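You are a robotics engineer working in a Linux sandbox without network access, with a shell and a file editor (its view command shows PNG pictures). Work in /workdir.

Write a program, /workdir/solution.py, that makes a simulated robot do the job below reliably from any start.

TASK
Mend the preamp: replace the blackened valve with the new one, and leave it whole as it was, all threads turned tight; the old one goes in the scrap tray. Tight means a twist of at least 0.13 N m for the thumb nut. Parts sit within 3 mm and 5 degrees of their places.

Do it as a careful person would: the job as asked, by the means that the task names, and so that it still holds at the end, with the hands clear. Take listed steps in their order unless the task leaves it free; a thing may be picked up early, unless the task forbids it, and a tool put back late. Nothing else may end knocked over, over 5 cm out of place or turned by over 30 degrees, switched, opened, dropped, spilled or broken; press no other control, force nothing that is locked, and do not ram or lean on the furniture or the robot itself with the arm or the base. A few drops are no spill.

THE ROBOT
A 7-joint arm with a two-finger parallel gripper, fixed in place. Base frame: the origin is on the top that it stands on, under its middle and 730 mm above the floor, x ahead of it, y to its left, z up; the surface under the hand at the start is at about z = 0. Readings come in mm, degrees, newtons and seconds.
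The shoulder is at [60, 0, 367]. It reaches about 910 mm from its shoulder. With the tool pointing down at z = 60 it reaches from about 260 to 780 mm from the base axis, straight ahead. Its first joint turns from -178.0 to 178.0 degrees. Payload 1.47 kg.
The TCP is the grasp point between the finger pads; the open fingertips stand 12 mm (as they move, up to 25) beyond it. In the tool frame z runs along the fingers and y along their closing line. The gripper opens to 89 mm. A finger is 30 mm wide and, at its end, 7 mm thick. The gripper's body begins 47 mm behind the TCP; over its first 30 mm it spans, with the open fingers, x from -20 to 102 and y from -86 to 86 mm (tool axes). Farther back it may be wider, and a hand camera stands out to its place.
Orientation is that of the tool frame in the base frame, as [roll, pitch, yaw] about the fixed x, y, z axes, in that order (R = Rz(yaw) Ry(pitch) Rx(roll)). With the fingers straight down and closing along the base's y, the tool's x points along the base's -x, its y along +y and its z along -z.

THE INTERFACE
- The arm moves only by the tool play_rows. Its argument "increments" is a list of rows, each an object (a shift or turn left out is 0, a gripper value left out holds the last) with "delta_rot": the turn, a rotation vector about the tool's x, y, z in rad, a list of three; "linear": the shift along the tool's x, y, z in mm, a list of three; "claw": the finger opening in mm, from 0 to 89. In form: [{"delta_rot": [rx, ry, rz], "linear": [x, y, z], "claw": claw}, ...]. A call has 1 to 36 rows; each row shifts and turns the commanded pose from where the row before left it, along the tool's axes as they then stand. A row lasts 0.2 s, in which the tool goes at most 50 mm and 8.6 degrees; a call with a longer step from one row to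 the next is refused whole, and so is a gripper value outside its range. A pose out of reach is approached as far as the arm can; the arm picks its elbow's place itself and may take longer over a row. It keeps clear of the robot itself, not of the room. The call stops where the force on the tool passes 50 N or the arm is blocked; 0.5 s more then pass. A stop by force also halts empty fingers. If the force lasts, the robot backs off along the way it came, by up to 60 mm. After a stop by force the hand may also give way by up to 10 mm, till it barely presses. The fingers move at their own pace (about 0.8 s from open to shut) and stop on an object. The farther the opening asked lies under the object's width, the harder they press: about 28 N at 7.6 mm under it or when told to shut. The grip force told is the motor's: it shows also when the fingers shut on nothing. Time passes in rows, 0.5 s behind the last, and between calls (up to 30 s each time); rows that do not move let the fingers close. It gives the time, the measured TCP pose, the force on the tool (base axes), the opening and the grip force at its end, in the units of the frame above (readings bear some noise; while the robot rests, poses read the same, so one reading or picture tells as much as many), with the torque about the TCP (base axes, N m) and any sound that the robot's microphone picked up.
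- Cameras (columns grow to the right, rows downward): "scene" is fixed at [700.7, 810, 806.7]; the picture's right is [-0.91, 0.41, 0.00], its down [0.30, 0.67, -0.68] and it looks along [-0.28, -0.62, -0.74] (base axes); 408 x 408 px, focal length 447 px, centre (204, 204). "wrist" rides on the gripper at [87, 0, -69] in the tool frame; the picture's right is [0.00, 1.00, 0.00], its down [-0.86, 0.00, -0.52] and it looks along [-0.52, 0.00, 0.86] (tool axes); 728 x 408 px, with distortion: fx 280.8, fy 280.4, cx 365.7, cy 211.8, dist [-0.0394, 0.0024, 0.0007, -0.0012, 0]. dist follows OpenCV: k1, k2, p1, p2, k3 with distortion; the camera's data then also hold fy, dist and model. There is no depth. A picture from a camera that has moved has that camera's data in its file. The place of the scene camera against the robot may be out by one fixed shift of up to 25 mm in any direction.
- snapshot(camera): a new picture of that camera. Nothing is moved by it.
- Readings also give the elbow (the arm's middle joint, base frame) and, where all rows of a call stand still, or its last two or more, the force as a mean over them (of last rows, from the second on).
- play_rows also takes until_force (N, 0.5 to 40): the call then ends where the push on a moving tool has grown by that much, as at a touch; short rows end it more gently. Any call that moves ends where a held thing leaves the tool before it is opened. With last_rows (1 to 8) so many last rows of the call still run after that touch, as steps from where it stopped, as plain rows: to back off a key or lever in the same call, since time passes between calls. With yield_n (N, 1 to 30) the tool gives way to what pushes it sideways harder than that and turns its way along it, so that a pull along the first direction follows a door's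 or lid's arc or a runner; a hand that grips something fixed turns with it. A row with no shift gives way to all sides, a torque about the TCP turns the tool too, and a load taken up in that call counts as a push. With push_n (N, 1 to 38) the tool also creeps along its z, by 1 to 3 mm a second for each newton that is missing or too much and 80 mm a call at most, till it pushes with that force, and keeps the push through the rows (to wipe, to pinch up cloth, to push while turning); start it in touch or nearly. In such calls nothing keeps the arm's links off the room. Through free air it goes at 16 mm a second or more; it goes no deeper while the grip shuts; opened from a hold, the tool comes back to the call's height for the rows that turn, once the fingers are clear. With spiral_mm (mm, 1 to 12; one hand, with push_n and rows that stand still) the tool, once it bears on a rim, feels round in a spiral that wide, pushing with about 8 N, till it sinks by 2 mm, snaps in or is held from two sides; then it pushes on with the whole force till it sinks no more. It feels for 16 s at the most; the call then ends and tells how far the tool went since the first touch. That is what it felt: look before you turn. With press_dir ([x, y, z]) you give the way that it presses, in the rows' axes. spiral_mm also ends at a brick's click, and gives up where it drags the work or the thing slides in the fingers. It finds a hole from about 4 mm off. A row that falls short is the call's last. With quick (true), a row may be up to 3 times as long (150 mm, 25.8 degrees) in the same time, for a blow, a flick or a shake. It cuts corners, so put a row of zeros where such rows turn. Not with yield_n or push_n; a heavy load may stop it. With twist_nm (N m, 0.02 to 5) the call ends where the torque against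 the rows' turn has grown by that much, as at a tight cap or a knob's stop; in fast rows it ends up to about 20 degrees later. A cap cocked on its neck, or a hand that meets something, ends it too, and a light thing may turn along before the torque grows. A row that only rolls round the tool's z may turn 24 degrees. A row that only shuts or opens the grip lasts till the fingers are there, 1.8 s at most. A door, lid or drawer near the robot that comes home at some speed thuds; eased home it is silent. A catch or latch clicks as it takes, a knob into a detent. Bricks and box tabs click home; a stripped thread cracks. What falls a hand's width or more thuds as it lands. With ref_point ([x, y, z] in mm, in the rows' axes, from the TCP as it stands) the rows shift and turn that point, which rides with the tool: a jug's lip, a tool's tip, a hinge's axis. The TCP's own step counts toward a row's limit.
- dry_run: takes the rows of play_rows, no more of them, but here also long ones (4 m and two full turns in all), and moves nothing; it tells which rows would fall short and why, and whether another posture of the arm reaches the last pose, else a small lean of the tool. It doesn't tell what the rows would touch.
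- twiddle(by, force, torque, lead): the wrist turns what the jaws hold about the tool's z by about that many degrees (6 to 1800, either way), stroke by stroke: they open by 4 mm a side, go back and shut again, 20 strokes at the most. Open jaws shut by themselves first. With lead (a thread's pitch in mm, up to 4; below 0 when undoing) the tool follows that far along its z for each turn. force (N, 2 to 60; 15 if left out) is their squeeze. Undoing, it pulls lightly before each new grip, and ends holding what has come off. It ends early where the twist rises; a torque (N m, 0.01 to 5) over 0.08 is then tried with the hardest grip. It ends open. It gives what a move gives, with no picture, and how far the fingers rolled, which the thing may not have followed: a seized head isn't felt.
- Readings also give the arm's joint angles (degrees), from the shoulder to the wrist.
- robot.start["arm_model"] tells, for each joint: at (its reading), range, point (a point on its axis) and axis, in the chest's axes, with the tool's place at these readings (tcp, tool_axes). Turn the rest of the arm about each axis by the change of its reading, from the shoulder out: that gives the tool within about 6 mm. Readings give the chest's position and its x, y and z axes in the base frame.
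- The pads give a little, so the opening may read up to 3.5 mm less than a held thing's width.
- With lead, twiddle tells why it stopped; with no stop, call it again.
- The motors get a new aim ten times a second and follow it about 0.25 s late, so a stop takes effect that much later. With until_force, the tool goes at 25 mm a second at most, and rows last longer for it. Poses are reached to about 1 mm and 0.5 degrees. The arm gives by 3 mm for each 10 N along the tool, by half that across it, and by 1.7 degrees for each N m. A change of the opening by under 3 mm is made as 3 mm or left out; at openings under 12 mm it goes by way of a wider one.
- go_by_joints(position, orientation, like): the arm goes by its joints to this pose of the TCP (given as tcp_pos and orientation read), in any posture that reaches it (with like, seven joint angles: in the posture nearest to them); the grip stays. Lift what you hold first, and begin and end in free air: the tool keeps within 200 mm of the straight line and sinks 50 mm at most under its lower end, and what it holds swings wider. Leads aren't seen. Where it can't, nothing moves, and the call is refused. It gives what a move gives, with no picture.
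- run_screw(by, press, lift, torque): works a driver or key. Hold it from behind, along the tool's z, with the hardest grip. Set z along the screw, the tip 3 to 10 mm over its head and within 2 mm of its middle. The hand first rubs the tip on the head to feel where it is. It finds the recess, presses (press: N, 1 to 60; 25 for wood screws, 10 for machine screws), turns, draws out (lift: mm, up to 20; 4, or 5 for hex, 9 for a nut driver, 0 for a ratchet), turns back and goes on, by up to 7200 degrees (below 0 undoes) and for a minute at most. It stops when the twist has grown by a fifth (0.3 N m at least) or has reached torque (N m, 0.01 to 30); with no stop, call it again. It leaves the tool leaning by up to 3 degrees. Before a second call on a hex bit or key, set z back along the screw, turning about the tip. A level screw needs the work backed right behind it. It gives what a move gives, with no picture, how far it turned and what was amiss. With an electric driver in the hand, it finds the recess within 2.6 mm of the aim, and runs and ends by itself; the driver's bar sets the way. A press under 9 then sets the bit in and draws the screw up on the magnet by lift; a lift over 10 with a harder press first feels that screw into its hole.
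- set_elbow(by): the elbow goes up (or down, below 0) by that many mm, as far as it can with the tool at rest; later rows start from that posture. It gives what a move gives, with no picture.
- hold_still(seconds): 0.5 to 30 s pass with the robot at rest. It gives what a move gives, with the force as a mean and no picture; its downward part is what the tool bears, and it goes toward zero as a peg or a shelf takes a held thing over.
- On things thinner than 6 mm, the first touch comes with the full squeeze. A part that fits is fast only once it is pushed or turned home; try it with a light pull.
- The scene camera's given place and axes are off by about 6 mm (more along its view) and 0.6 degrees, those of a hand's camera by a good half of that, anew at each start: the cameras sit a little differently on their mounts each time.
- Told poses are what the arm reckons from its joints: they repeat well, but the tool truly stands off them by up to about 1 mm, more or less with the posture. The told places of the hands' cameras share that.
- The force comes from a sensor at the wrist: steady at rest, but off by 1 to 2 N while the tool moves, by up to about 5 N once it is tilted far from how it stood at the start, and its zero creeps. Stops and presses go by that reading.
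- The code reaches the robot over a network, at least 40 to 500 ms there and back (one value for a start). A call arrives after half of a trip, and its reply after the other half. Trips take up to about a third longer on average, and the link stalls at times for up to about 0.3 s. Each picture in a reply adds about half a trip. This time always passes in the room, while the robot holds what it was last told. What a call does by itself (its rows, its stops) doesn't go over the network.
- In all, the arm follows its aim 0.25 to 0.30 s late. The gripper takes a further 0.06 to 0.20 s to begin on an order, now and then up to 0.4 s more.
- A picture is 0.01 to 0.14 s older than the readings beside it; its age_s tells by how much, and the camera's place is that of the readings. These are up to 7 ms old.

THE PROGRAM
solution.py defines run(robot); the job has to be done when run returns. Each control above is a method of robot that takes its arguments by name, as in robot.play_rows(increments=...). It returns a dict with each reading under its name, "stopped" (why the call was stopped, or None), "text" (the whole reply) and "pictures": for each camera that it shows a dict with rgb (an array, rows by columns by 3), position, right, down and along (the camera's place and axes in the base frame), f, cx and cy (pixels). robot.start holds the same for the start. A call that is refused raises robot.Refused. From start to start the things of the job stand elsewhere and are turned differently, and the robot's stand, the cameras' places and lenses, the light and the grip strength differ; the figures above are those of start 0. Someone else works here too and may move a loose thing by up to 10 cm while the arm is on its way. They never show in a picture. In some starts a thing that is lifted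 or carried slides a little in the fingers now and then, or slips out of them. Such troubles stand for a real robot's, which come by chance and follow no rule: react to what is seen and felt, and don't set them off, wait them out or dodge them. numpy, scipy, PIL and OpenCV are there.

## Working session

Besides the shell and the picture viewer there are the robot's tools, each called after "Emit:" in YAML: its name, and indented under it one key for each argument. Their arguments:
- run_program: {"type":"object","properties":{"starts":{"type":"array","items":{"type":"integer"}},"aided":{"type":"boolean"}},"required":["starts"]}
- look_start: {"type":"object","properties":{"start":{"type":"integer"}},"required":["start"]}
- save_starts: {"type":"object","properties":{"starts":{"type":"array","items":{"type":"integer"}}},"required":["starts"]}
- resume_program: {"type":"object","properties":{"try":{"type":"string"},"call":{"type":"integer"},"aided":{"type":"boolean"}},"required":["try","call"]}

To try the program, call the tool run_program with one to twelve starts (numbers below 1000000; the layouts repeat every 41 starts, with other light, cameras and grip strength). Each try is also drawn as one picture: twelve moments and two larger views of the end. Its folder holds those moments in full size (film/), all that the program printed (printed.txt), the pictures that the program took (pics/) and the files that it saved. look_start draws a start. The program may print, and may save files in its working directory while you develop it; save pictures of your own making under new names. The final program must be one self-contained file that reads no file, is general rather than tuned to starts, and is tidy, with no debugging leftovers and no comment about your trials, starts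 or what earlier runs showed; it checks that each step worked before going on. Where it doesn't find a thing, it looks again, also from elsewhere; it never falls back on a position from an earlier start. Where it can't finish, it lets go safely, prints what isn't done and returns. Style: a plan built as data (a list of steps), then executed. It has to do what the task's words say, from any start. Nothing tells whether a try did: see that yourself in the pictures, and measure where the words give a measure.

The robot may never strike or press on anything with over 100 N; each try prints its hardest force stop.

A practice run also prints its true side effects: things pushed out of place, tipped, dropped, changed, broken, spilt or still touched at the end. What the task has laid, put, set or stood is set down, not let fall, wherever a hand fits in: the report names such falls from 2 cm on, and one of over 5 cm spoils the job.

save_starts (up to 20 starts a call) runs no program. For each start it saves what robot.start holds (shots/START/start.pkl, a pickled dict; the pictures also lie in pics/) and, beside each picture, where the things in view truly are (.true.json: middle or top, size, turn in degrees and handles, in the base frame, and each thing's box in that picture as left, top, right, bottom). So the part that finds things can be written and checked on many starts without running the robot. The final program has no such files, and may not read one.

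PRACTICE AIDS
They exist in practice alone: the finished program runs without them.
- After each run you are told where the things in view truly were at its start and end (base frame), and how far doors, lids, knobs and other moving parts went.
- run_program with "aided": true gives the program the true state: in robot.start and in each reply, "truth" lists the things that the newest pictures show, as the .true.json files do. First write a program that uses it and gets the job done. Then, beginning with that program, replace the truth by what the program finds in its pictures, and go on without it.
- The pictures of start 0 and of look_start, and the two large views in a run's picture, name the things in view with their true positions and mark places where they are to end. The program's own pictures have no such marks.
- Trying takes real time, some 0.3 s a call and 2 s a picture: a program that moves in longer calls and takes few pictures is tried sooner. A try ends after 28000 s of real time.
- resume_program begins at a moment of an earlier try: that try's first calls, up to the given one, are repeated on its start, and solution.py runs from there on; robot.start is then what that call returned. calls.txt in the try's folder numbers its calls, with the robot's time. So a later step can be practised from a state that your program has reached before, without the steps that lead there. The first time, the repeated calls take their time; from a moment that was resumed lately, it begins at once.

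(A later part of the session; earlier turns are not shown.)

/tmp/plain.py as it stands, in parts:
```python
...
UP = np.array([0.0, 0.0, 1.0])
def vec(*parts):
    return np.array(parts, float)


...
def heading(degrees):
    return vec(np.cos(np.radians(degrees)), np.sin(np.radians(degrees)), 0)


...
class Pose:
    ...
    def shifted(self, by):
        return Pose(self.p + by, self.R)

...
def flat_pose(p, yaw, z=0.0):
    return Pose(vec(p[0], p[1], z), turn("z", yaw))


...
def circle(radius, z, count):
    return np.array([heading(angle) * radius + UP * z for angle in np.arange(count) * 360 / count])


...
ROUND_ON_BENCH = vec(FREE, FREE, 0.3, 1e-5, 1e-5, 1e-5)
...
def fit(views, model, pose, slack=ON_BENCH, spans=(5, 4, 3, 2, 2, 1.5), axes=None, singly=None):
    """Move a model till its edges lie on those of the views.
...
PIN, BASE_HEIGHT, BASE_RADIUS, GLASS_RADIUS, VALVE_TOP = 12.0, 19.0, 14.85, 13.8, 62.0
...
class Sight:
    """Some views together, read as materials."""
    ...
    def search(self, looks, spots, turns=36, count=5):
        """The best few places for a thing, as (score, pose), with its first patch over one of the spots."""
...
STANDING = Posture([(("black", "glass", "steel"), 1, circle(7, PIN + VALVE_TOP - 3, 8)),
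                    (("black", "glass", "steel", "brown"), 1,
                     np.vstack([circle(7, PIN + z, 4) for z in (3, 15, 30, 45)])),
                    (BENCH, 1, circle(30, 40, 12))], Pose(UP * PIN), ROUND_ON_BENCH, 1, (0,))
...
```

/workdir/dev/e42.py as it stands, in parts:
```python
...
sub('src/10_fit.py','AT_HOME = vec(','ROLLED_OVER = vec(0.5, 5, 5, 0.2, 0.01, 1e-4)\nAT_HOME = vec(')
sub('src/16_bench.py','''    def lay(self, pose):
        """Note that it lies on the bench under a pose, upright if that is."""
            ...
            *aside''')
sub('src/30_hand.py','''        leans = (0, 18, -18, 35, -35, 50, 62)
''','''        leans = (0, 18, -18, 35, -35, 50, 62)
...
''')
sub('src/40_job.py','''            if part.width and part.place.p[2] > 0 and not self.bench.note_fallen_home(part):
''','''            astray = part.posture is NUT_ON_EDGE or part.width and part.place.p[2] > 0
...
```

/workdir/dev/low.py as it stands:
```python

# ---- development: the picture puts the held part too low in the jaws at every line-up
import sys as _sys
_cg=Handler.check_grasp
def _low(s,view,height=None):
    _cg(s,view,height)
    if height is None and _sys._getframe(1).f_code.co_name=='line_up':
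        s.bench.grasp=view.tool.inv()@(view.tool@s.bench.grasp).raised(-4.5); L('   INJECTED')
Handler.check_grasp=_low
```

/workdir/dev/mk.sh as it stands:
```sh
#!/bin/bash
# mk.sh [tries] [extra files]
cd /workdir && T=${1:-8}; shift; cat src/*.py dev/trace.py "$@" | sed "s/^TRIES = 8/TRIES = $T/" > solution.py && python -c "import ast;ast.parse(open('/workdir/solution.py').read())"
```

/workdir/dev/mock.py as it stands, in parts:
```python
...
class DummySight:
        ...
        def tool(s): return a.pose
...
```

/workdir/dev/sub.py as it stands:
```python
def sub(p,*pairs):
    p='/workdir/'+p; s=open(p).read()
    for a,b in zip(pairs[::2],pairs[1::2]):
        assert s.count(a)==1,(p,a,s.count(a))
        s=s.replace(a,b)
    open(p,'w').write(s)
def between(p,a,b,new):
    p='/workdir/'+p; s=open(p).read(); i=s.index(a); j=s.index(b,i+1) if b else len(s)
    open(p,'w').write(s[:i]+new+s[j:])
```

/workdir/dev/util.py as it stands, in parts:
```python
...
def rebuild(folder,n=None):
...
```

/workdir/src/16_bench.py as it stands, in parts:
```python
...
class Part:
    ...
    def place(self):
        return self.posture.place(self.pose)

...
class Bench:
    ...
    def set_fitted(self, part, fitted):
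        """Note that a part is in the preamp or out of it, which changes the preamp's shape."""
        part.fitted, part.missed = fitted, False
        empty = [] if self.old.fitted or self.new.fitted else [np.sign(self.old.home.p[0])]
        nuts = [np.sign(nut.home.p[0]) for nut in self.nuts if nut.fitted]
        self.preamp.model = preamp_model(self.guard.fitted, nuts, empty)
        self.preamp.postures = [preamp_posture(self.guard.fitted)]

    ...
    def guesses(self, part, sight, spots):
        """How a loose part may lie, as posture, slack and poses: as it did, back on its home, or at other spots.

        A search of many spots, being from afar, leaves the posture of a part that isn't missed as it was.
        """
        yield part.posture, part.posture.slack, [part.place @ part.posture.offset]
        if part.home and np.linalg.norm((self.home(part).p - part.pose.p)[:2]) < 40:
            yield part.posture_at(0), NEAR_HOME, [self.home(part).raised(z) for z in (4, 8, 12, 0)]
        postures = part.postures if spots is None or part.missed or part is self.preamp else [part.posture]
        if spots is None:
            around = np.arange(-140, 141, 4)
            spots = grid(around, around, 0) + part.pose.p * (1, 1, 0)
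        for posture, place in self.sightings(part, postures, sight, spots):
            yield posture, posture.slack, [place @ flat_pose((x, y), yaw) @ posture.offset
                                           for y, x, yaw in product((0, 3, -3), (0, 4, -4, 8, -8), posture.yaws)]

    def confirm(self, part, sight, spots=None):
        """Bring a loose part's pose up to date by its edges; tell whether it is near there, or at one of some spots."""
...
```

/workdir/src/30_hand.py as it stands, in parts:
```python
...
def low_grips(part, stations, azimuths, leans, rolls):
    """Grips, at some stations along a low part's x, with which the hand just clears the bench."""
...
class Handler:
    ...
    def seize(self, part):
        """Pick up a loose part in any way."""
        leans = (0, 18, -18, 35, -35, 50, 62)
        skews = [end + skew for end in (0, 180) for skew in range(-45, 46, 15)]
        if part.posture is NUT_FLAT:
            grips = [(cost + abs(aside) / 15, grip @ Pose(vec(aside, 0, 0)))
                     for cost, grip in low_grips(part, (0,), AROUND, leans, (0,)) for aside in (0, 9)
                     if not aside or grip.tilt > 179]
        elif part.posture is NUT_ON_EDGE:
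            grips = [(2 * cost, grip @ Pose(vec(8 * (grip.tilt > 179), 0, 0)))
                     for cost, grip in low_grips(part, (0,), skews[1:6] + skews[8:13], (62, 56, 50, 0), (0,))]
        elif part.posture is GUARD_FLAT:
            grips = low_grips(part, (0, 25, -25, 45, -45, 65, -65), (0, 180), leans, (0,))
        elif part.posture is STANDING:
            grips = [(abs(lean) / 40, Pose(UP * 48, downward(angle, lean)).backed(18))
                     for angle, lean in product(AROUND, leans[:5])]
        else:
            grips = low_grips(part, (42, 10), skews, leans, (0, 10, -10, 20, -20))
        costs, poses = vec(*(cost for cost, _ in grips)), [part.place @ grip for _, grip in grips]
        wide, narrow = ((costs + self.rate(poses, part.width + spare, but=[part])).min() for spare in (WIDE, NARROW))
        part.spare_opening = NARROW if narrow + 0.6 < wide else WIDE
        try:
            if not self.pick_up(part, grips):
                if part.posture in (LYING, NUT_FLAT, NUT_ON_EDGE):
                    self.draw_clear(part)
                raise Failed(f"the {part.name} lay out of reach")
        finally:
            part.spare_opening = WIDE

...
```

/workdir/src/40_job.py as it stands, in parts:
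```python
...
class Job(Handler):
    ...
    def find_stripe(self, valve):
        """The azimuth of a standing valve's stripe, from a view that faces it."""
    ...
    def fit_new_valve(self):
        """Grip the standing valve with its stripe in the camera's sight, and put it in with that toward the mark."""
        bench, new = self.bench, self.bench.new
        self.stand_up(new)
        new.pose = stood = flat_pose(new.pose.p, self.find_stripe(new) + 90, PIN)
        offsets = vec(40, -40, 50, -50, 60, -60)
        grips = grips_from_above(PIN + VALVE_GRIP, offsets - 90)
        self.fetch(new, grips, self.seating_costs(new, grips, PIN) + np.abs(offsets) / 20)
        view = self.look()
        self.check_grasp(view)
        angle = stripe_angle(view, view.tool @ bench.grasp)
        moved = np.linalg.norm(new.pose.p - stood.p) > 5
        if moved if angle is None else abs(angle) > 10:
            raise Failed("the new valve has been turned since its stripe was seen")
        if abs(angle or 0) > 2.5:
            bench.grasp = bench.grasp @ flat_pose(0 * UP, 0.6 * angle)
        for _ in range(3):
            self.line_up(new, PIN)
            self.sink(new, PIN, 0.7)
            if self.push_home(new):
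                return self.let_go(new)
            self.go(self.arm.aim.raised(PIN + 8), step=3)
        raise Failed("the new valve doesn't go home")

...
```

View /workdir/dev/t.png

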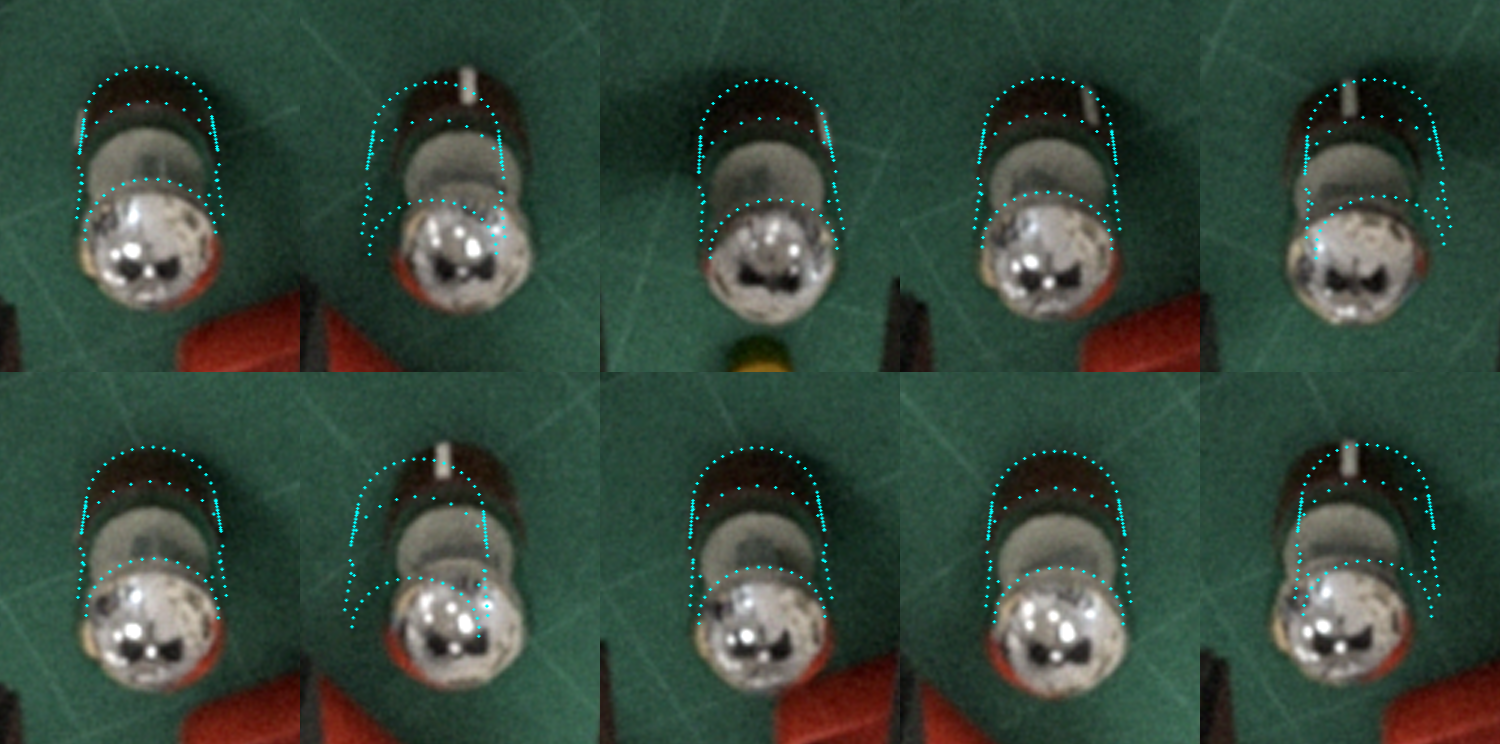

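```bash
cd /workdir && python - <<'E'
import sys; sys.path.insert(0,'dev')
from sub import sub
sub('src/40_job.py','''        new.pose = stood = flat_pose(new.pose.p, self.find_stripe(new) + 90, PIN)
''','''        stripe = self.find_stripe(new)
        new.pose = stood = flat_pose(new.pose.p, stripe + 90, PIN)
''')
E
W=150 dev/ctx 061 241 '^#637 look' 0 12; grep -A14 '^#637 look' runs/061_start241/trace.txt | grep search | cut -c1-200;  W=150 dev/ctx 061 241 '^#633 look' 0 8; ls runs/061_start241/pics | grep -c png
```

```text
#637 look
 best(1) 100 match 0.42 moved [-0.54 0.19 0.04] [-0. -0. 0.]
 best(15) 100 match 0.50 moved [-3.29 -4.22 -0.03] [0. 0. 0.]
 best(15) 100 match 0.22 moved [-3.44 6.78 -0.02] [ 0. -0. 0.]
 best(45) 100 match 0.46 moved [ 1.04 -2.23 -0.07] [ 6.92 0.16 -0.17]
 best(15) 100 match 0.18 moved [1.34 7.54 0. ] [ 0. 0. -0.]
 best(45) 100 match 0.57 moved [ 5.67 -3.87 -0.03] [12.99 0.03 -0.18]
 seen new valve True [568.84 188.03 14.97] 33.45 
 FAILED the new valve has fallen over
#638 1037.00 grip<get_clear<give_up [612.8,212.2,111.2] az 20.90 q7 0 F [0.5,-0.6,-0.1] Mz 0.02 gap 57.20 
#639 1039.60 touch<touch<get_clear uf15 [613.0,212.6,156.2] az 20.90 q7 0 F [0.5,-0.6,-0.2] Mz 0.01 gap 57.20 
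#640 1042.00 give_up<_run_code<_run_module_as_main [612.9,213.0,329.3] az 20.90 q7 0 F [0.7,-0.7,0.0] Mz 0.01 gap 57.20 
   search [(0.55, [616, 231]), (0.55, [563, 192]), (0.46, [562, 91]), (0.41, [639, 90]), (0.4, [599, 64])]
   search [(0.84, [618, 222]), (0.78, [584, 322]), (0.75, [557, 337]), (0.63, [680, 96]), (0.61, [732, 154])]
#633 look
 best(1) 100 match 0.60 moved [-1.46 -2.58 -0.01] [ 0. -0. 0.]
 best(15) 100 match 0.79 moved [-0.36 -5.64 -0.03] [-0. 0. -0.]
 seen new valve True [612.89 212.65 11.97] 104.89 
#634 1030.10 swing<travel<find_stripe [613.1,211.9,179.5] az 20.80 q7 0 F [0.6,-0.8,0.0] Mz 0.01 gap 43.20 
#635 1033.50 touch<touch<travel uf10 [612.8,212.2,111.1] az 20.90 q7 0 F [0.5,-0.6,-0.3] Mz 0.01 gap 43.20 
#637 look
 best(1) 100 match 0.42 moved [-0.54 0.19 0.04] [-0. -0. 0.]
 best(15) 100 match 0.50 moved [-3.29 -4.22 -0.03] [0. 0. 0.]
103
```

```bash
cd /workdir && cat > dev/bstand.py <<'E'
import sys; sys.path.insert(0,'/workdir/dev')
from util import *
from multiprocessing import Pool
def one(run):
    try: J=rebuild(run)
    except Exception as e: return []
    b=J.bench; rng=np.random.default_rng(1); out=[]
    for n,v in J.V.items():
        r=v.r; p=v.parts.get('new valve')
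        if r['held'] or p is None or r['parts']['new valve'][0] or p.tilt>30 or v.tool.p[2]>260 or np.linalg.norm((v.tool.p-p.p)[:2])>100: continue
        for q in b.parts:
            if q.name in r['parts']: q.fitted=r['parts'][q.name][0]; q.pose=v.parts[q.name]
        b.held=None; b.set_fitted(b.guard,False)
        true,m=max((fit([v],b.new.model,p.shifted(vec(x,y,0)),ROUND_ON_BENCH) for x in range(-9,10,3) for y in range(-9,10,3)),key=lambda e:e[1])
        if m<0.6: continue
        s=Sight([v],b.wood)
        for k in range(3):
            b.new.pose,b.new.posture,b.new.missed=true.shifted(heading(rng.uniform(0,360))*(3,5,7)[k]),STANDING,False
            ok=b.confirm(b.new,s)
            out.append((run,n,v.tool.p[2]>150,ok and b.new.posture is STANDING,float(np.linalg.norm(b.new.pose.p-true.p)),m))
    return out
if __name__=='__main__':
    runs=[d.split('/')[-2] for pat in ('054','058','060','061') for d in sorted(glob.glob(f'/workdir/runs/{pat}_*/views.pkl'))]
    R=[x for o in Pool(4).map(one,runs) for x in o]
    for far in (False,True):
        S=[r for r in R if r[2]==far]
        print('far' if far else 'near',len(S),'lost',sum(not r[3] for r in S),'off>2',sum(r[3] and r[4]>2 for r in S),'off>4',sum(r[3] and r[4]>4 for r in S))
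E
nproc; time OMP_NUM_THREADS=1 python dev/bstand.py; python - <<'E'
import sys; sys.path.insert(0,'/workdir/dev')
from sub import sub
sub('src/16_bench.py','''        yield part.posture, part.posture.slack, [part.place @ part.posture.offset]
''','''        misses = [0 * UP, *circle(5, 0, 6)] if part.posture is STANDING else [0 * UP]
        yield part.posture, part.posture.slack, [part.place.shifted(miss) @ part.posture.offset for miss in misses]
''')
E
OMP_NUM_THREADS=1 python dev/bstand.py
```

```text
2
near 267 lost 6 off>2 4 off>4 0
far 21 lost 0 off>2 6 off>4 5
near 267 lost 0 off>2 2 off>4 0
far 21 lost 0 off>2 4 off>4 2
real	1m57.996s
user	2m54.343s
sys	0m4.151s
```

```bash
cd /workdir && dev/mk.sh 8 dev/low.py; W=150 dev/ctx 061 286 'fingers met' 7 0; grep "seen scrap" runs/061_start286/trace.txt | cut -c1-70 | head -4; grep -B3 "hold \[" runs/061_start245/trace.txt | grep come_down | sed -n 5,6p | cut -c1-170
```

```text
#209 350.00 touch<touch<travel uf10 [430.5,104.8,76.8] az -77.30 q7 23 F [0.2,0.1,0.4] Mz 0.02 gap 43.20 
#211 look
 best(1) 100 match 0.93 moved [ 0.3 -0.18 0.59] [-1.78 -0.13 -0. ]
 seen new valve True [445. 127.06 15.59] -125.66 
#212 351.90 come_down<close_on<pick_up [432.4,109.1,65.4] az -79.10 q7 20 F [0.0,-0.3,0.0] Mz 0.01 gap 43.20 
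#213 353.50 touch<touch<come_down uf6 [433.3,112.7,55.8] az -79.10 q7 17 F [-0.1,-0.1,0.7] Mz 0.01 gap 43.20 STOP touch@5
#214 354.30 come_down<close_on<pick_up [430.4,105.7,76.6] az -79.10 q7 23 F [0.3,0.2,0.0] Mz 0.01 gap 43.20 
 FAILED the fingers met something at the new valve
   seen scrap tray True [492.06  32.73   0.  ] 45.00 
   seen scrap tray True [494.6   33.62  -0.  ] 44.33 
   seen scrap tray True [494.78  37.57  -0.  ] 44.60 
   seen scrap tray True [495.25  35.84  -0.  ] 44.65 
#234 455.00 come_down<close_on<pick_up  [413.6, 241.1, 48.0] az 163.90 q7 -159 F [0.1, 0.1, 0.1] Mz 0.02 gap 43.20  
#235 457.60 touch<touch<come_down {'until_force': 6} [387.7, 249.0, 28.8] az 163.90 q7 -160 F [0.1, 0.0, -0.3] Mz 0.02 gap 43.20  
```

Emit:
run_program:
  starts: [241,286]
  aided: false

```text
start 241: the program ran to its end; ended at 873 s after 533 calls; force stops 0; side effects: none; picture: runs/062_start241/film.png
truly, at the start (base frame, mm): valve preamp middle [586.0, 369.0, 58.0], turned 149.0 degrees; valve guard middle [595.0, 385.0, 100.0], turned 149.0 degrees; valve middle [621.0, 370.0, 61.0], turned 149.0 degrees; valve middle [784.0, 297.0, 14.0], turned -141.0 degrees; thumb nut middle [666.0, 343.0, 112.0], turned 149.0 degrees; thumb nut middle [525.0, 427.0, 112.0], turned 149.0 degrees; blackened valve middle [569.0, 400.0, 61.0], turned 149.0 degrees; scrap tray top [566.0, 106.0, 4.0], turned -135.0 degrees
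truly, at the end (base frame, mm): valve preamp middle [586.0, 369.0, 58.0], turned 150.0 degrees; valve guard middle [595.0, 384.0, 100.0], turned 150.0 degrees; valve middle [621.0, 369.0, 61.0], turned 150.0 degrees; valve middle [569.0, 400.0, 61.0], turned 150.0 degrees; thumb nut middle [666.0, 343.0, 112.0], turned -102.0 degrees; thumb nut middle [524.0, 426.0, 112.0], turned -130.0 degrees; blackened valve middle [567.0, 104.0, 19.0], turned 131.0 degrees; scrap tray top [566.0, 106.0, 4.0], turned -135.0 degrees; valve block middle [806.0, 354.0, 10.0], turned -130.0 degrees; scrap tray middle [566.0, 106.0, 13.0], turned -135.0 degrees; preamp leaflet middle [791.0, 55.0, 133.0], turned -138.0 degrees
The preamp is mended.

start 286: the program ran to its end; ended at 931 s after 572 calls; force stops 0; side effects: none; picture: runs/062_start286/film.png
truly, at the start (base frame, mm): valve preamp middle [636.0, 150.0, 58.0], turned -138.0 degrees; valve guard middle [624.0, 164.0, 100.0], turned -138.0 degrees; valve middle [647.0, 184.0, 61.0], turned -138.0 degrees; valve middle [431.0, 109.0, 15.0], turned -53.0 degrees; thumb nut middle [685.0, 218.0, 112.0], turned -138.0 degrees; thumb nut middle [563.0, 109.0, 112.0], turned -138.0 degrees; blackened valve middle [602.0, 143.0, 61.0], turned -138.0 degrees; scrap tray top [495.0, 36.0, 4.0], turned -135.0 degrees
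truly, at the end (base frame, mm): valve preamp middle [636.0, 150.0, 58.0], turned -138.0 degrees; valve guard middle [625.0, 164.0, 100.0], turned -138.0 degrees; valve middle [647.0, 184.0, 61.0], turned -138.0 degrees; valve middle [602.0, 144.0, 62.0], turned -138.0 degrees; thumb nut middle [685.0, 218.0, 112.0], turned -65.0 degrees; thumb nut middle [563.0, 109.0, 112.0], turned 2.0 degrees; blackened valve middle [498.0, 30.0, 19.0], turned 29.0 degrees; scrap tray top [496.0, 36.0, 4.0], turned -135.0 degrees; preamp leaflet middle [739.0, -11.0, 133.0], turned -134.0 degrees; valve block middle [715.0, 296.0, 10.0], turned -135.0 degrees; scrap tray middle [496.0, 36.0, 13.0], turned -135.0 degrees; noise module middle [424.0, -38.0, 26.0], turned -138.0 degrees
Trying to fit the new valve: the fingers met something at the new valve.
Trying to fit the new valve: the new valve slipped out of the jaws.
The preamp is mended.
```

```bash
cd /workdir && W=140 dev/ctx 062 286 'fingers met' 7 0; echo; W=140 dev/ctx 062 286 'slipped' 14 0; python - <<'E'
# all picks of a lying valve by `seize`: skew against outcome
import glob,re,numpy as np,collections
rows=[]
for f in sorted(glob.glob('/workdir/runs/*/trace.txt')):
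    run=f.split('/')[-2]
    if int(run[:3])<45: continue
    L=open(f).read().splitlines()
    for i,l in enumerate(L):
        if 'touch<touch<come_down' not in l: continue
        seen=next((x for x in reversed(L[:i]) if x.startswith('   seen')),'')
        m=re.match(r'   seen (\w+) valve True \[(.*?)\] (\S+)',seen)
        if not m or not 13.5<float(m.group(2).split()[2])<17: continue
        az=float(re.search(r'az (\S+)',l).group(1)); gap=float(re.search(r'gap (\S+)',l).group(1))
        skew=abs((az-float(m.group(3))+90)%180-90); out='ok'
        for x in L[i:]:
            if 'FAILED' in x: out=x.split('FAILED')[1][-26:]; break
            if 'release' in x: break
        rows.append((int(round(skew/15)*15),'narrow' if gap<40 else 'wide',out))
for k,v in sorted(collections.Counter(rows).items()): print(k,v)
E
```

```text
#211 look
 best(1) 100 match 0.80 moved [ 0.5 -1.84 0.24] [1.01 0.81 0. ]
 best(45) 100 match 0.81 moved [0.96 4.05 0.56] [ 3.65 0.61 -0. ]
 seen new valve True [446.22 126.94 15.56] -133.93 
#212 354.30 come_down<close_on<pick_up [413.3,99.7,63.9] az 50.50 q7 6 F [0.0,-0.1,0.3] Mz 0.01 gap 36.30 
#213 356.80 touch<touch<come_down uf6 [416.4,95.7,36.2] az 50.50 q7 12 F [-0.2,-0.3,0.8] Mz 0.00 gap 36.30 STOP touch@9
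#214 357.80 come_down<close_on<pick_up [411.0,100.3,75.4] az 50.60 q7 5 F [-0.1,-0.2,0.2] Mz 0.00 gap 36.30 
 FAILED the fingers met something at the new valve

#253 429.60 travel<approach<pick_up [376.3,252.9,180.0] az 120.10 q7 -110 F [0.0,0.0,0.1] Mz -0.01 gap 43.60 
#254 431.20 swing<travel<approach [406.4,196.5,179.9] az 120.20 q7 -148 F [-0.2,0.6,0.3] Mz 0.01 gap 43.60 
#255 436.80 touch<touch<travel uf10 [405.7,196.7,58.0] az 120.00 q7 -160 F [0.1,0.2,0.3] Mz 0.03 gap 43.60 
#257 look
 best(1) 100 match 0.50 moved [ 1.98 -0.27 0.25] [-0.01 -0.01 0. ]
 best(6) 100 match 0.87 moved [ 3.99 -5.46 -0.15] [-5.19 0.06 0.18]
 seen new valve True [368.46 272.7 14.85] -62.53 
#258 438.90 come_down<close_on<pick_up [403.8,205.9,50.2] az 118.20 q7 -160 F [0.2,0.3,0.3] Mz 0.05 gap 43.60 
#259 441.40 touch<touch<come_down uf6 [391.8,229.2,29.6] az 118.20 q7 -162 F [0.3,0.1,0.2] Mz 0.04 gap 43.60 
#260 442.60 grip<shut_on<close_on [392.0,229.0,29.6] az 118.20 q7 -162 F [0.2,0.1,0.3] Mz 0.02 gap 27.70 
 hold [19.78 -0. 47.86] [-179.96 40.66 0.06]
#261 443.50 pick_up<fetch<stand_up [391.8,229.1,39.5] az 118.30 q7 -161 F [0.0,0.4,-0.2] Mz 0.02 gap 27.70 
#262 444.60 pick_up<fetch<stand_up [408.5,197.5,58.4] az 118.20 q7 -159 F [0.1,0.5,0.4] Mz 0.04 gap 0.00 STOP stopped in row 1: the held thi
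 FAILED the arm was stopped on its way: stopped in row 1: the held thing left the tool
 FAILED the new valve slipped out of the jaws
(0, 'narrow', 'ok') 6
(0, 'narrow', 'something at the new valve') 2
(0, 'wide', 'o way there; nothing moved') 12
(0, 'wide', 'ok') 116
(0, 'wide', "r the new valve isn't free") 2
(0, 'wide', 'se is now the measured one') 2
(0, 'wide', 've slipped out of the jaws') 1
(15, 'wide', "esn't sit well in the jaws") 1
(15, 'wide', 'o way there; nothing moved') 3
(15, 'wide', 'ok') 31
(15, 'wide', "r the new valve isn't free") 1
(15, 'wide', 've slipped out of the jaws') 1
(30, 'narrow', 'ok') 1
(30, 'wide', ' jaws missed the new valve') 1
(30, 'wide', 'ok') 3
(30, 'wide', 'se is now the measured one') 1
(45, 'narrow', 'o way there; nothing moved') 1
(45, 'narrow', 'something at the new valve') 1
(45, 'wide', 'something at the new valve') 2
(75, 'wide', 'new valve lay out of reach') 1
(90, 'wide', 'new valve lay out of reach') 11
(90, 'wide', 'ok') 1
(90, 'wide', 'something at the new valve') 1
```

```bash
cd /workdir && python - <<'E'
import sys; sys.path.insert(0,'dev')
from sub import sub
sub('src/30_hand.py','for skew in range(-45, 46, 15)]','for skew in range(-30, 31, 15)]',
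'low_grips(part, (0,), skews[1:6] + skews[8:13], (62, 56, 50, 0), (0,))]','low_grips(part, (0,), skews, (62, 56, 50, 0), (0,))]')
E
cat dev/drop.py | head -40; dev/mk.sh 8 dev/drop.py
```

```text
# ---- development: open the jaws at a random moment of some carries, to practise recoveries
_D={'count':{}}; _hold0=Handler.hold; _call0=Arm.call; _note0=Arm.note; _check0=Handler.check_held
def _hold(s,part,pose):
    if 'rng' not in _D:
        _D['rng']=r=np.random.default_rng(int(s.arm.robot.start['pictures']['scene']['rgb'].sum())+DROPSEED)
        keys=[(n,w) for n in ('left thumb nut','right thumb nut','guard','new valve') for w in (0,1)]+[('blackened valve',0)]
        keys=[k for k in keys if any(o in k[0] for o in DROPONLY.split(','))]
        _D['due']={keys[i] for i in r.choice(len(keys),min(DROPS,len(keys)),replace=False)}
    import sys; f=sys._getframe(1); names=[]
    while f: names.append(f.f_code.co_name); f=f.f_back
    back=int(any(n in names for n in ('fit_nut','fit_guard','fit_new_valve')) and 'stand_up' not in names)
    key=(part.name,back); _D['at']=None
    if key in _D['due'] and 'recover' not in names:
        _D['due'].discard(key); _D['at']=_D['t']+_D['rng'].uniform(0.5,22 if back else 10); _D['key']=key; _D['job']=s
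    return _hold0(s,part,pose)
def _note(s,reply): _D['t']=reply['t']; _note0(s,reply)
def _check(s):
    if _D.get('at') and _D['t']>_D['at'] and s.bench.held:
        _D['at']=None; h=s.bench.held; w=s.arm.pose@s.bench.grasp
        print('DROP',_D['key'],np.round(s.bench.home(h).local(w.p)).tolist()); L('   DROP',_D['key']); s.arm.grip(s.arm.gap+14); s.arm.grip(0)
    _check0(s)
Handler.hold=_hold; Arm.note=_note; Handler.check_held=_check
DROPS,DROPSEED,DROPONLY=2,3,'guard,valve'
```

```bash
cd /workdir && sed -i "s/^DROPS,DROPSEED,DROPONLY=.*/DROPS,DROPSEED,DROPONLY=3,5,'nut,guard,new valve'/" dev/drop.py && dev/mk.sh 8 dev/drop.py && tail -1 solution.py
```

```text
DROPS,DROPSEED,DROPONLY=3,5,'nut,guard,new valve'
```

Emit:
run_program:
  starts: [174,175,176,177,327]
  aided: false

```text
start 174: the program ran to its end; ended at 1051 s after 545 calls; force stops 0; side effects: none; picture: runs/063_start174/film.png
truly, at the start (base frame, mm): valve preamp middle [129.0, 612.0, 58.0], turned -82.0 degrees; valve guard middle [111.0, 609.0, 100.0], turned -82.0 degrees; valve middle [107.0, 639.0, 61.0], turned -82.0 degrees; valve middle [282.0, 747.0, 15.0], turned -141.0 degrees; thumb nut middle [99.0, 690.0, 112.0], turned -82.0 degrees; thumb nut middle [123.0, 528.0, 112.0], turned -82.0 degrees; blackened valve middle [115.0, 579.0, 61.0], turned -82.0 degrees; scrap tray top [206.0, 401.0, 4.0], turned -45.0 degrees
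truly, at the end (base frame, mm): valve preamp middle [129.0, 612.0, 58.0], turned -82.0 degrees; valve guard middle [111.0, 609.0, 100.0], turned -82.0 degrees; valve middle [107.0, 639.0, 61.0], turned -82.0 degrees; valve middle [115.0, 579.0, 61.0], turned -82.0 degrees; thumb nut middle [100.0, 690.0, 112.0], turned 167.0 degrees; thumb nut middle [123.0, 528.0, 112.0], turned 65.0 degrees; blackened valve middle [203.0, 399.0, 19.0], turned 106.0 degrees; scrap tray top [206.0, 401.0, 4.0], turned -45.0 degrees; valve block middle [347.0, 665.0, 10.0], turned -90.0 degrees; scrap tray middle [206.0, 401.0, 13.0], turned -45.0 degrees
DROP ('left thumb nut', 0) [138.0, 152.0, -60.0]
Trying to take off the left thumb nut: the left thumb nut slipped out of the jaws.
DROP ('right thumb nut', 0) [88.0, -64.0, -60.0]
Trying to take off the right thumb nut: the right thumb nut slipped out of the jaws.
DROP ('guard', 0) [155.0, 211.0, 58.0]
Trying to take off the guard: the guard slipped out of the jaws.
The preamp is mended.

start 175: the program ran to its end; ended at 2247 s after 1131 calls; force stops 0; side effects: none; picture: runs/063_start175/film.png
truly, at the start (base frame, mm): valve preamp middle [495.0, 325.0, 58.0], turned -136.0 degrees; valve guard middle [483.0, 338.0, 100.0], turned -136.0 degrees; valve middle [504.0, 359.0, 61.0], turned -136.0 degrees; valve middle [620.0, 264.0, 15.0], turned -55.0 degrees; thumb nut middle [541.0, 395.0, 112.0], turned -136.0 degrees; thumb nut middle [424.0, 280.0, 112.0], turned -136.0 degrees; blackened valve middle [461.0, 317.0, 61.0], turned -136.0 degrees; scrap tray top [586.0, 104.0, 4.0], turned -91.0 degrees; noise module middle [495.0, -38.0, 26.0], turned -138.0 degrees; modular synth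 case middle [316.0, -104.0, 22.0], turned -135.0 degrees; scrap tray middle [586.0, 104.0, 13.0], turned -91.0 degrees
truly, at the end (base frame, mm): valve preamp middle [495.0, 325.0, 58.0], turned -135.0 degrees; valve guard middle [483.0, 338.0, 100.0], turned -135.0 degrees; valve middle [503.0, 359.0, 61.0], turned -135.0 degrees; valve middle [461.0, 317.0, 61.0], turned -135.0 degrees; thumb nut middle [540.0, 396.0, 112.0], turned -44.0 degrees; thumb nut middle [424.0, 280.0, 112.0], turned 77.0 degrees; blackened valve middle [578.0, 109.0, 19.0], turned -70.0 degrees; scrap tray top [586.0, 104.0, 4.0], turned -91.0 degrees; scrap tray middle [586.0, 104.0, 13.0], turned -91.0 degrees; valve block middle [786.0, 296.0, 10.0], turned -135.0 degrees
DROP ('left thumb nut', 0) [0.0, 0.0, 35.0]
Trying to take off the left thumb nut: the left thumb nut slipped out of the jaws.
DROP ('right thumb nut', 0) [65.0, -51.0, -60.0]
Trying to take off the right thumb nut: the right thumb nut slipped out of the jaws.
Trying to screw on the left thumb nut: the left thumb nut slipped out of the jaws.
DROP ('right thumb nut', 1) [-0.0, -0.0, 47.0]
Trying to screw on the right thumb nut: the right thumb nut slipped out of the jaws.
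Trying to screw on the right thumb nut: the right thumb nut slipped out of the jaws.
Trying to screw on the right thumb nut: the right thumb nut slipped out of the jaws.
Trying to screw on the right thumb nut: the right thumb nut took no thread that way up.
The preamp is mended.

start 176: the program ran to its end; ended at 1781 s after 993 calls; force stops 0; side effects: none; picture: runs/063_start176/film.png
truly, at the start (base frame, mm): valve preamp middle [559.0, 398.0, 58.0], turned 171.0 degrees; valve guard middle [562.0, 416.0, 100.0], turned 171.0 degrees; valve middle [592.0, 411.0, 61.0], turned 171.0 degrees; valve middle [705.0, 211.0, 15.0], turned 91.0 degrees; thumb nut middle [643.0, 403.0, 112.0], turned 171.0 degrees; thumb nut middle [481.0, 429.0, 112.0], turned 171.0 degrees; blackened valve middle [533.0, 421.0, 61.0], turned 171.0 degrees; scrap tray top [517.0, 161.0, 4.0], turned -135.0 degrees; scrap tray middle [517.0, 161.0, 13.0], turned -135.0 degrees
truly, at the end (base frame, mm): valve preamp middle [559.0, 398.0, 58.0], turned 171.0 degrees; valve guard middle [561.0, 416.0, 108.0], turned 172.0 degrees; valve middle [592.0, 411.0, 61.0], turned 171.0 degrees; valve middle [532.0, 420.0, 61.0], turned 171.0 degrees; thumb nut middle [643.0, 403.0, 113.0], turned -64.0 degrees; thumb nut middle [397.0, 413.0, 7.0], turned 21.0 degrees; blackened valve middle [516.0, 160.0, 19.0], turned 55.0 degrees; scrap tray top [517.0, 161.0, 4.0], turned -135.0 degrees; valve block middle [751.0, 331.0, 10.0], turned -135.0 degrees; scrap tray middle [517.0, 161.0, 13.0], turned -135.0 degrees; preamp leaflet middle [774.0, 58.0, 133.0], turned -134.0 degrees
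DROP ('right thumb nut', 0) [82.0, 29.0, -61.0]
Trying to take off the right thumb nut: the right thumb nut slipped out of the jaws.
Trying to fit the new valve: the new valve doesn't sit well in the jaws.
DROP ('guard', 1) [-1.0, -4.0, 15.0]
Trying to put the guard back: the guard slipped out of the jaws.
Trying to put the guard back: can't find the guard.
Trying to put the guard back: can't find the guard.
Trying to put the guard back: the guard isn't where it was.
Trying to screw on the left thumb nut: the preamp isn't where it was.
Trying to screw on the left thumb nut: the preamp isn't where it was.
Trying to screw on the left thumb nut: the left thumb nut doesn't get tight.
Trying to screw on the left thumb nut: the preamp isn't where it was.
Trying to screw on the left thumb nut: the left thumb nut doesn't get tight.
Trying to screw on the left thumb nut: the left thumb nut doesn't get tight.
Trying to screw on the left thumb nut: the left thumb nut doesn't get tight.
Trying to screw on the left thumb nut: the left thumb nut doesn't get tight.
Not done: screw on the left thumb nut; screw on the right thumb nut; slide the preamp back; look the work over.

start 177: the program ran to its end; ended at 1092 s after 620 calls; force stops 0; side effects: none; picture: runs/063_start177/film.png
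truly, at the start (base frame, mm): valve preamp middle [569.0, -267.0, 58.0], turned 120.0 degrees; valve guard middle [584.0, -259.0, 100.0], turned 120.0 degrees; valve middle [599.0, -285.0, 61.0], turned 120.0 degrees; valve middle [659.0, -99.0, 15.0], turned -93.0 degrees; thumb nut middle [625.0, -330.0, 112.0], turned 120.0 degrees; thumb nut middle [543.0, -187.0, 112.0], turned 120.0 degrees; blackened valve middle [569.0, -232.0, 61.0], turned 120.0 degrees; scrap tray top [375.0, -325.0, 4.0], turned -180.0 degrees; noise module middle [273.0, -327.0, 26.0], turned 177.0 degrees; scrap tray middle [375.0, -325.0, 13.0], turned -180.0 degrees; modular synth case middle [100.0, -247.0, 22.0], turned -180.0 degrees; modular synth leaflet middle [40.0, -534.0, 133.0], turned -180.0 degrees; preamp leaflet middle [542.0, -514.0, 133.0], turned -179.0 degrees
truly, at the end (base frame, mm): valve preamp middle [568.0, -267.0, 58.0], turned 120.0 degrees; valve guard middle [583.0, -258.0, 100.0], turned 120.0 degrees; valve middle [599.0, -284.0, 61.0], turned 120.0 degrees; valve middle [569.0, -232.0, 61.0], turned 120.0 degrees; thumb nut middle [625.0, -329.0, 112.0], turned -115.0 degrees; thumb nut middle [542.0, -187.0, 112.0], turned -126.0 degrees; blackened valve middle [383.0, -333.0, 19.0], turned -2.0 degrees; scrap tray top [375.0, -325.0, 4.0], turned 180.0 degrees; preamp leaflet middle [542.0, -514.0, 133.0], turned -179.0 degrees; valve block middle [715.0, -297.0, 10.0], turned -180.0 degrees; scrap tray middle [375.0, -325.0, 13.0], turned 180.0 degrees; noise module middle [273.0, -327.0, 26.0], turned 177.0 degrees
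DROP ('left thumb nut', 0) [-0.0, 0.0, 46.0]
Trying to take off the left thumb nut: the left thumb nut slipped out of the jaws.
DROP ('new valve', 1) [0.0, -0.0, 37.0]
Trying to fit the new valve: the new valve slipped out of the jaws.
DROP ('right thumb nut', 1) [-0.0, 0.0, 5.0]
The preamp is mended.

start 327: the program ran to its end; ended at 1091 s after 578 calls; force stops 0; side effects: none; picture: runs/063_start327/film.png
truly, at the start (base frame, mm): valve preamp middle [636.0, 150.0, 58.0], turned -138.0 degrees; valve guard middle [624.0, 164.0, 100.0], turned -138.0 degrees; valve middle [647.0, 184.0, 61.0], turned -138.0 degrees; valve middle [431.0, 109.0, 15.0], turned -53.0 degrees; thumb nut middle [685.0, 218.0, 112.0], turned -138.0 degrees; thumb nut middle [563.0, 109.0, 112.0], turned -138.0 degrees; blackened valve middle [602.0, 143.0, 61.0], turned -138.0 degrees; scrap tray top [495.0, 36.0, 4.0], turned -135.0 degrees; scrap tray middle [495.0, 36.0, 13.0], turned -135.0 degrees; noise module middle [424.0, -38.0, 26.0], turned -138.0 degrees; modular synth case middle [245.0, -104.0, 22.0], turned -135.0 degrees
truly, at the end (base frame, mm): valve preamp middle [636.0, 151.0, 58.0], turned -138.0 degrees; valve guard middle [624.0, 165.0, 100.0], turned -138.0 degrees; valve middle [646.0, 184.0, 61.0], turned -138.0 degrees; valve middle [602.0, 144.0, 61.0], turned -138.0 degrees; thumb nut middle [685.0, 219.0, 112.0], turned -163.0 degrees; thumb nut middle [563.0, 109.0, 112.0], turned 39.0 degrees; blackened valve middle [488.0, 34.0, 19.0], turned 38.0 degrees; scrap tray top [496.0, 34.0, 4.0], turned -135.0 degrees; preamp leaflet middle [739.0, -11.0, 133.0], turned -134.0 degrees; valve block middle [715.0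, 296.0, 10.0], turned -135.0 degrees; scrap tray middle [496.0, 34.0, 13.0], turned -135.0 degrees; noise module middle [424.0, -38.0, 26.0], turned -138.0 degrees
DROP ('right thumb nut', 0) [-78.0, -147.0, -60.0]
Trying to take off the right thumb nut: the right thumb nut slipped out of the jaws.
DROP ('new valve', 0) [105.0, -164.0, 127.0]
Trying to fit the new valve: the new valve slipped out of the jaws.
DROP ('left thumb nut', 1) [-3.0, -115.0, 45.0]
Trying to screw on the left thumb nut: the left thumb nut slipped out of the jaws.
The preamp is mended.
```

```bash
cd /workdir && ls && wc -l src/*.py && cat src/*.py > /tmp/plain.py && awk 'length>120' /tmp/plain.py | wc -l && python3 -m pyflakes /tmp/plain.py 2>&1 | head; grep -n "open(\|pickle\|truth\|imwrite\|save" /tmp/plain.py | head -20
```

```text
dev
pics
runs
shots
solution.py
src
start0
   134 src/00_head.py
   351 src/10_fit.py
   245 src/12_things.py
    91 src/14_ground.py
   176 src/16_bench.py
   201 src/20_arm.py
   436 src/30_hand.py
   522 src/40_job.py
  2156 total
0
python3.13: No module named pyflakes
```

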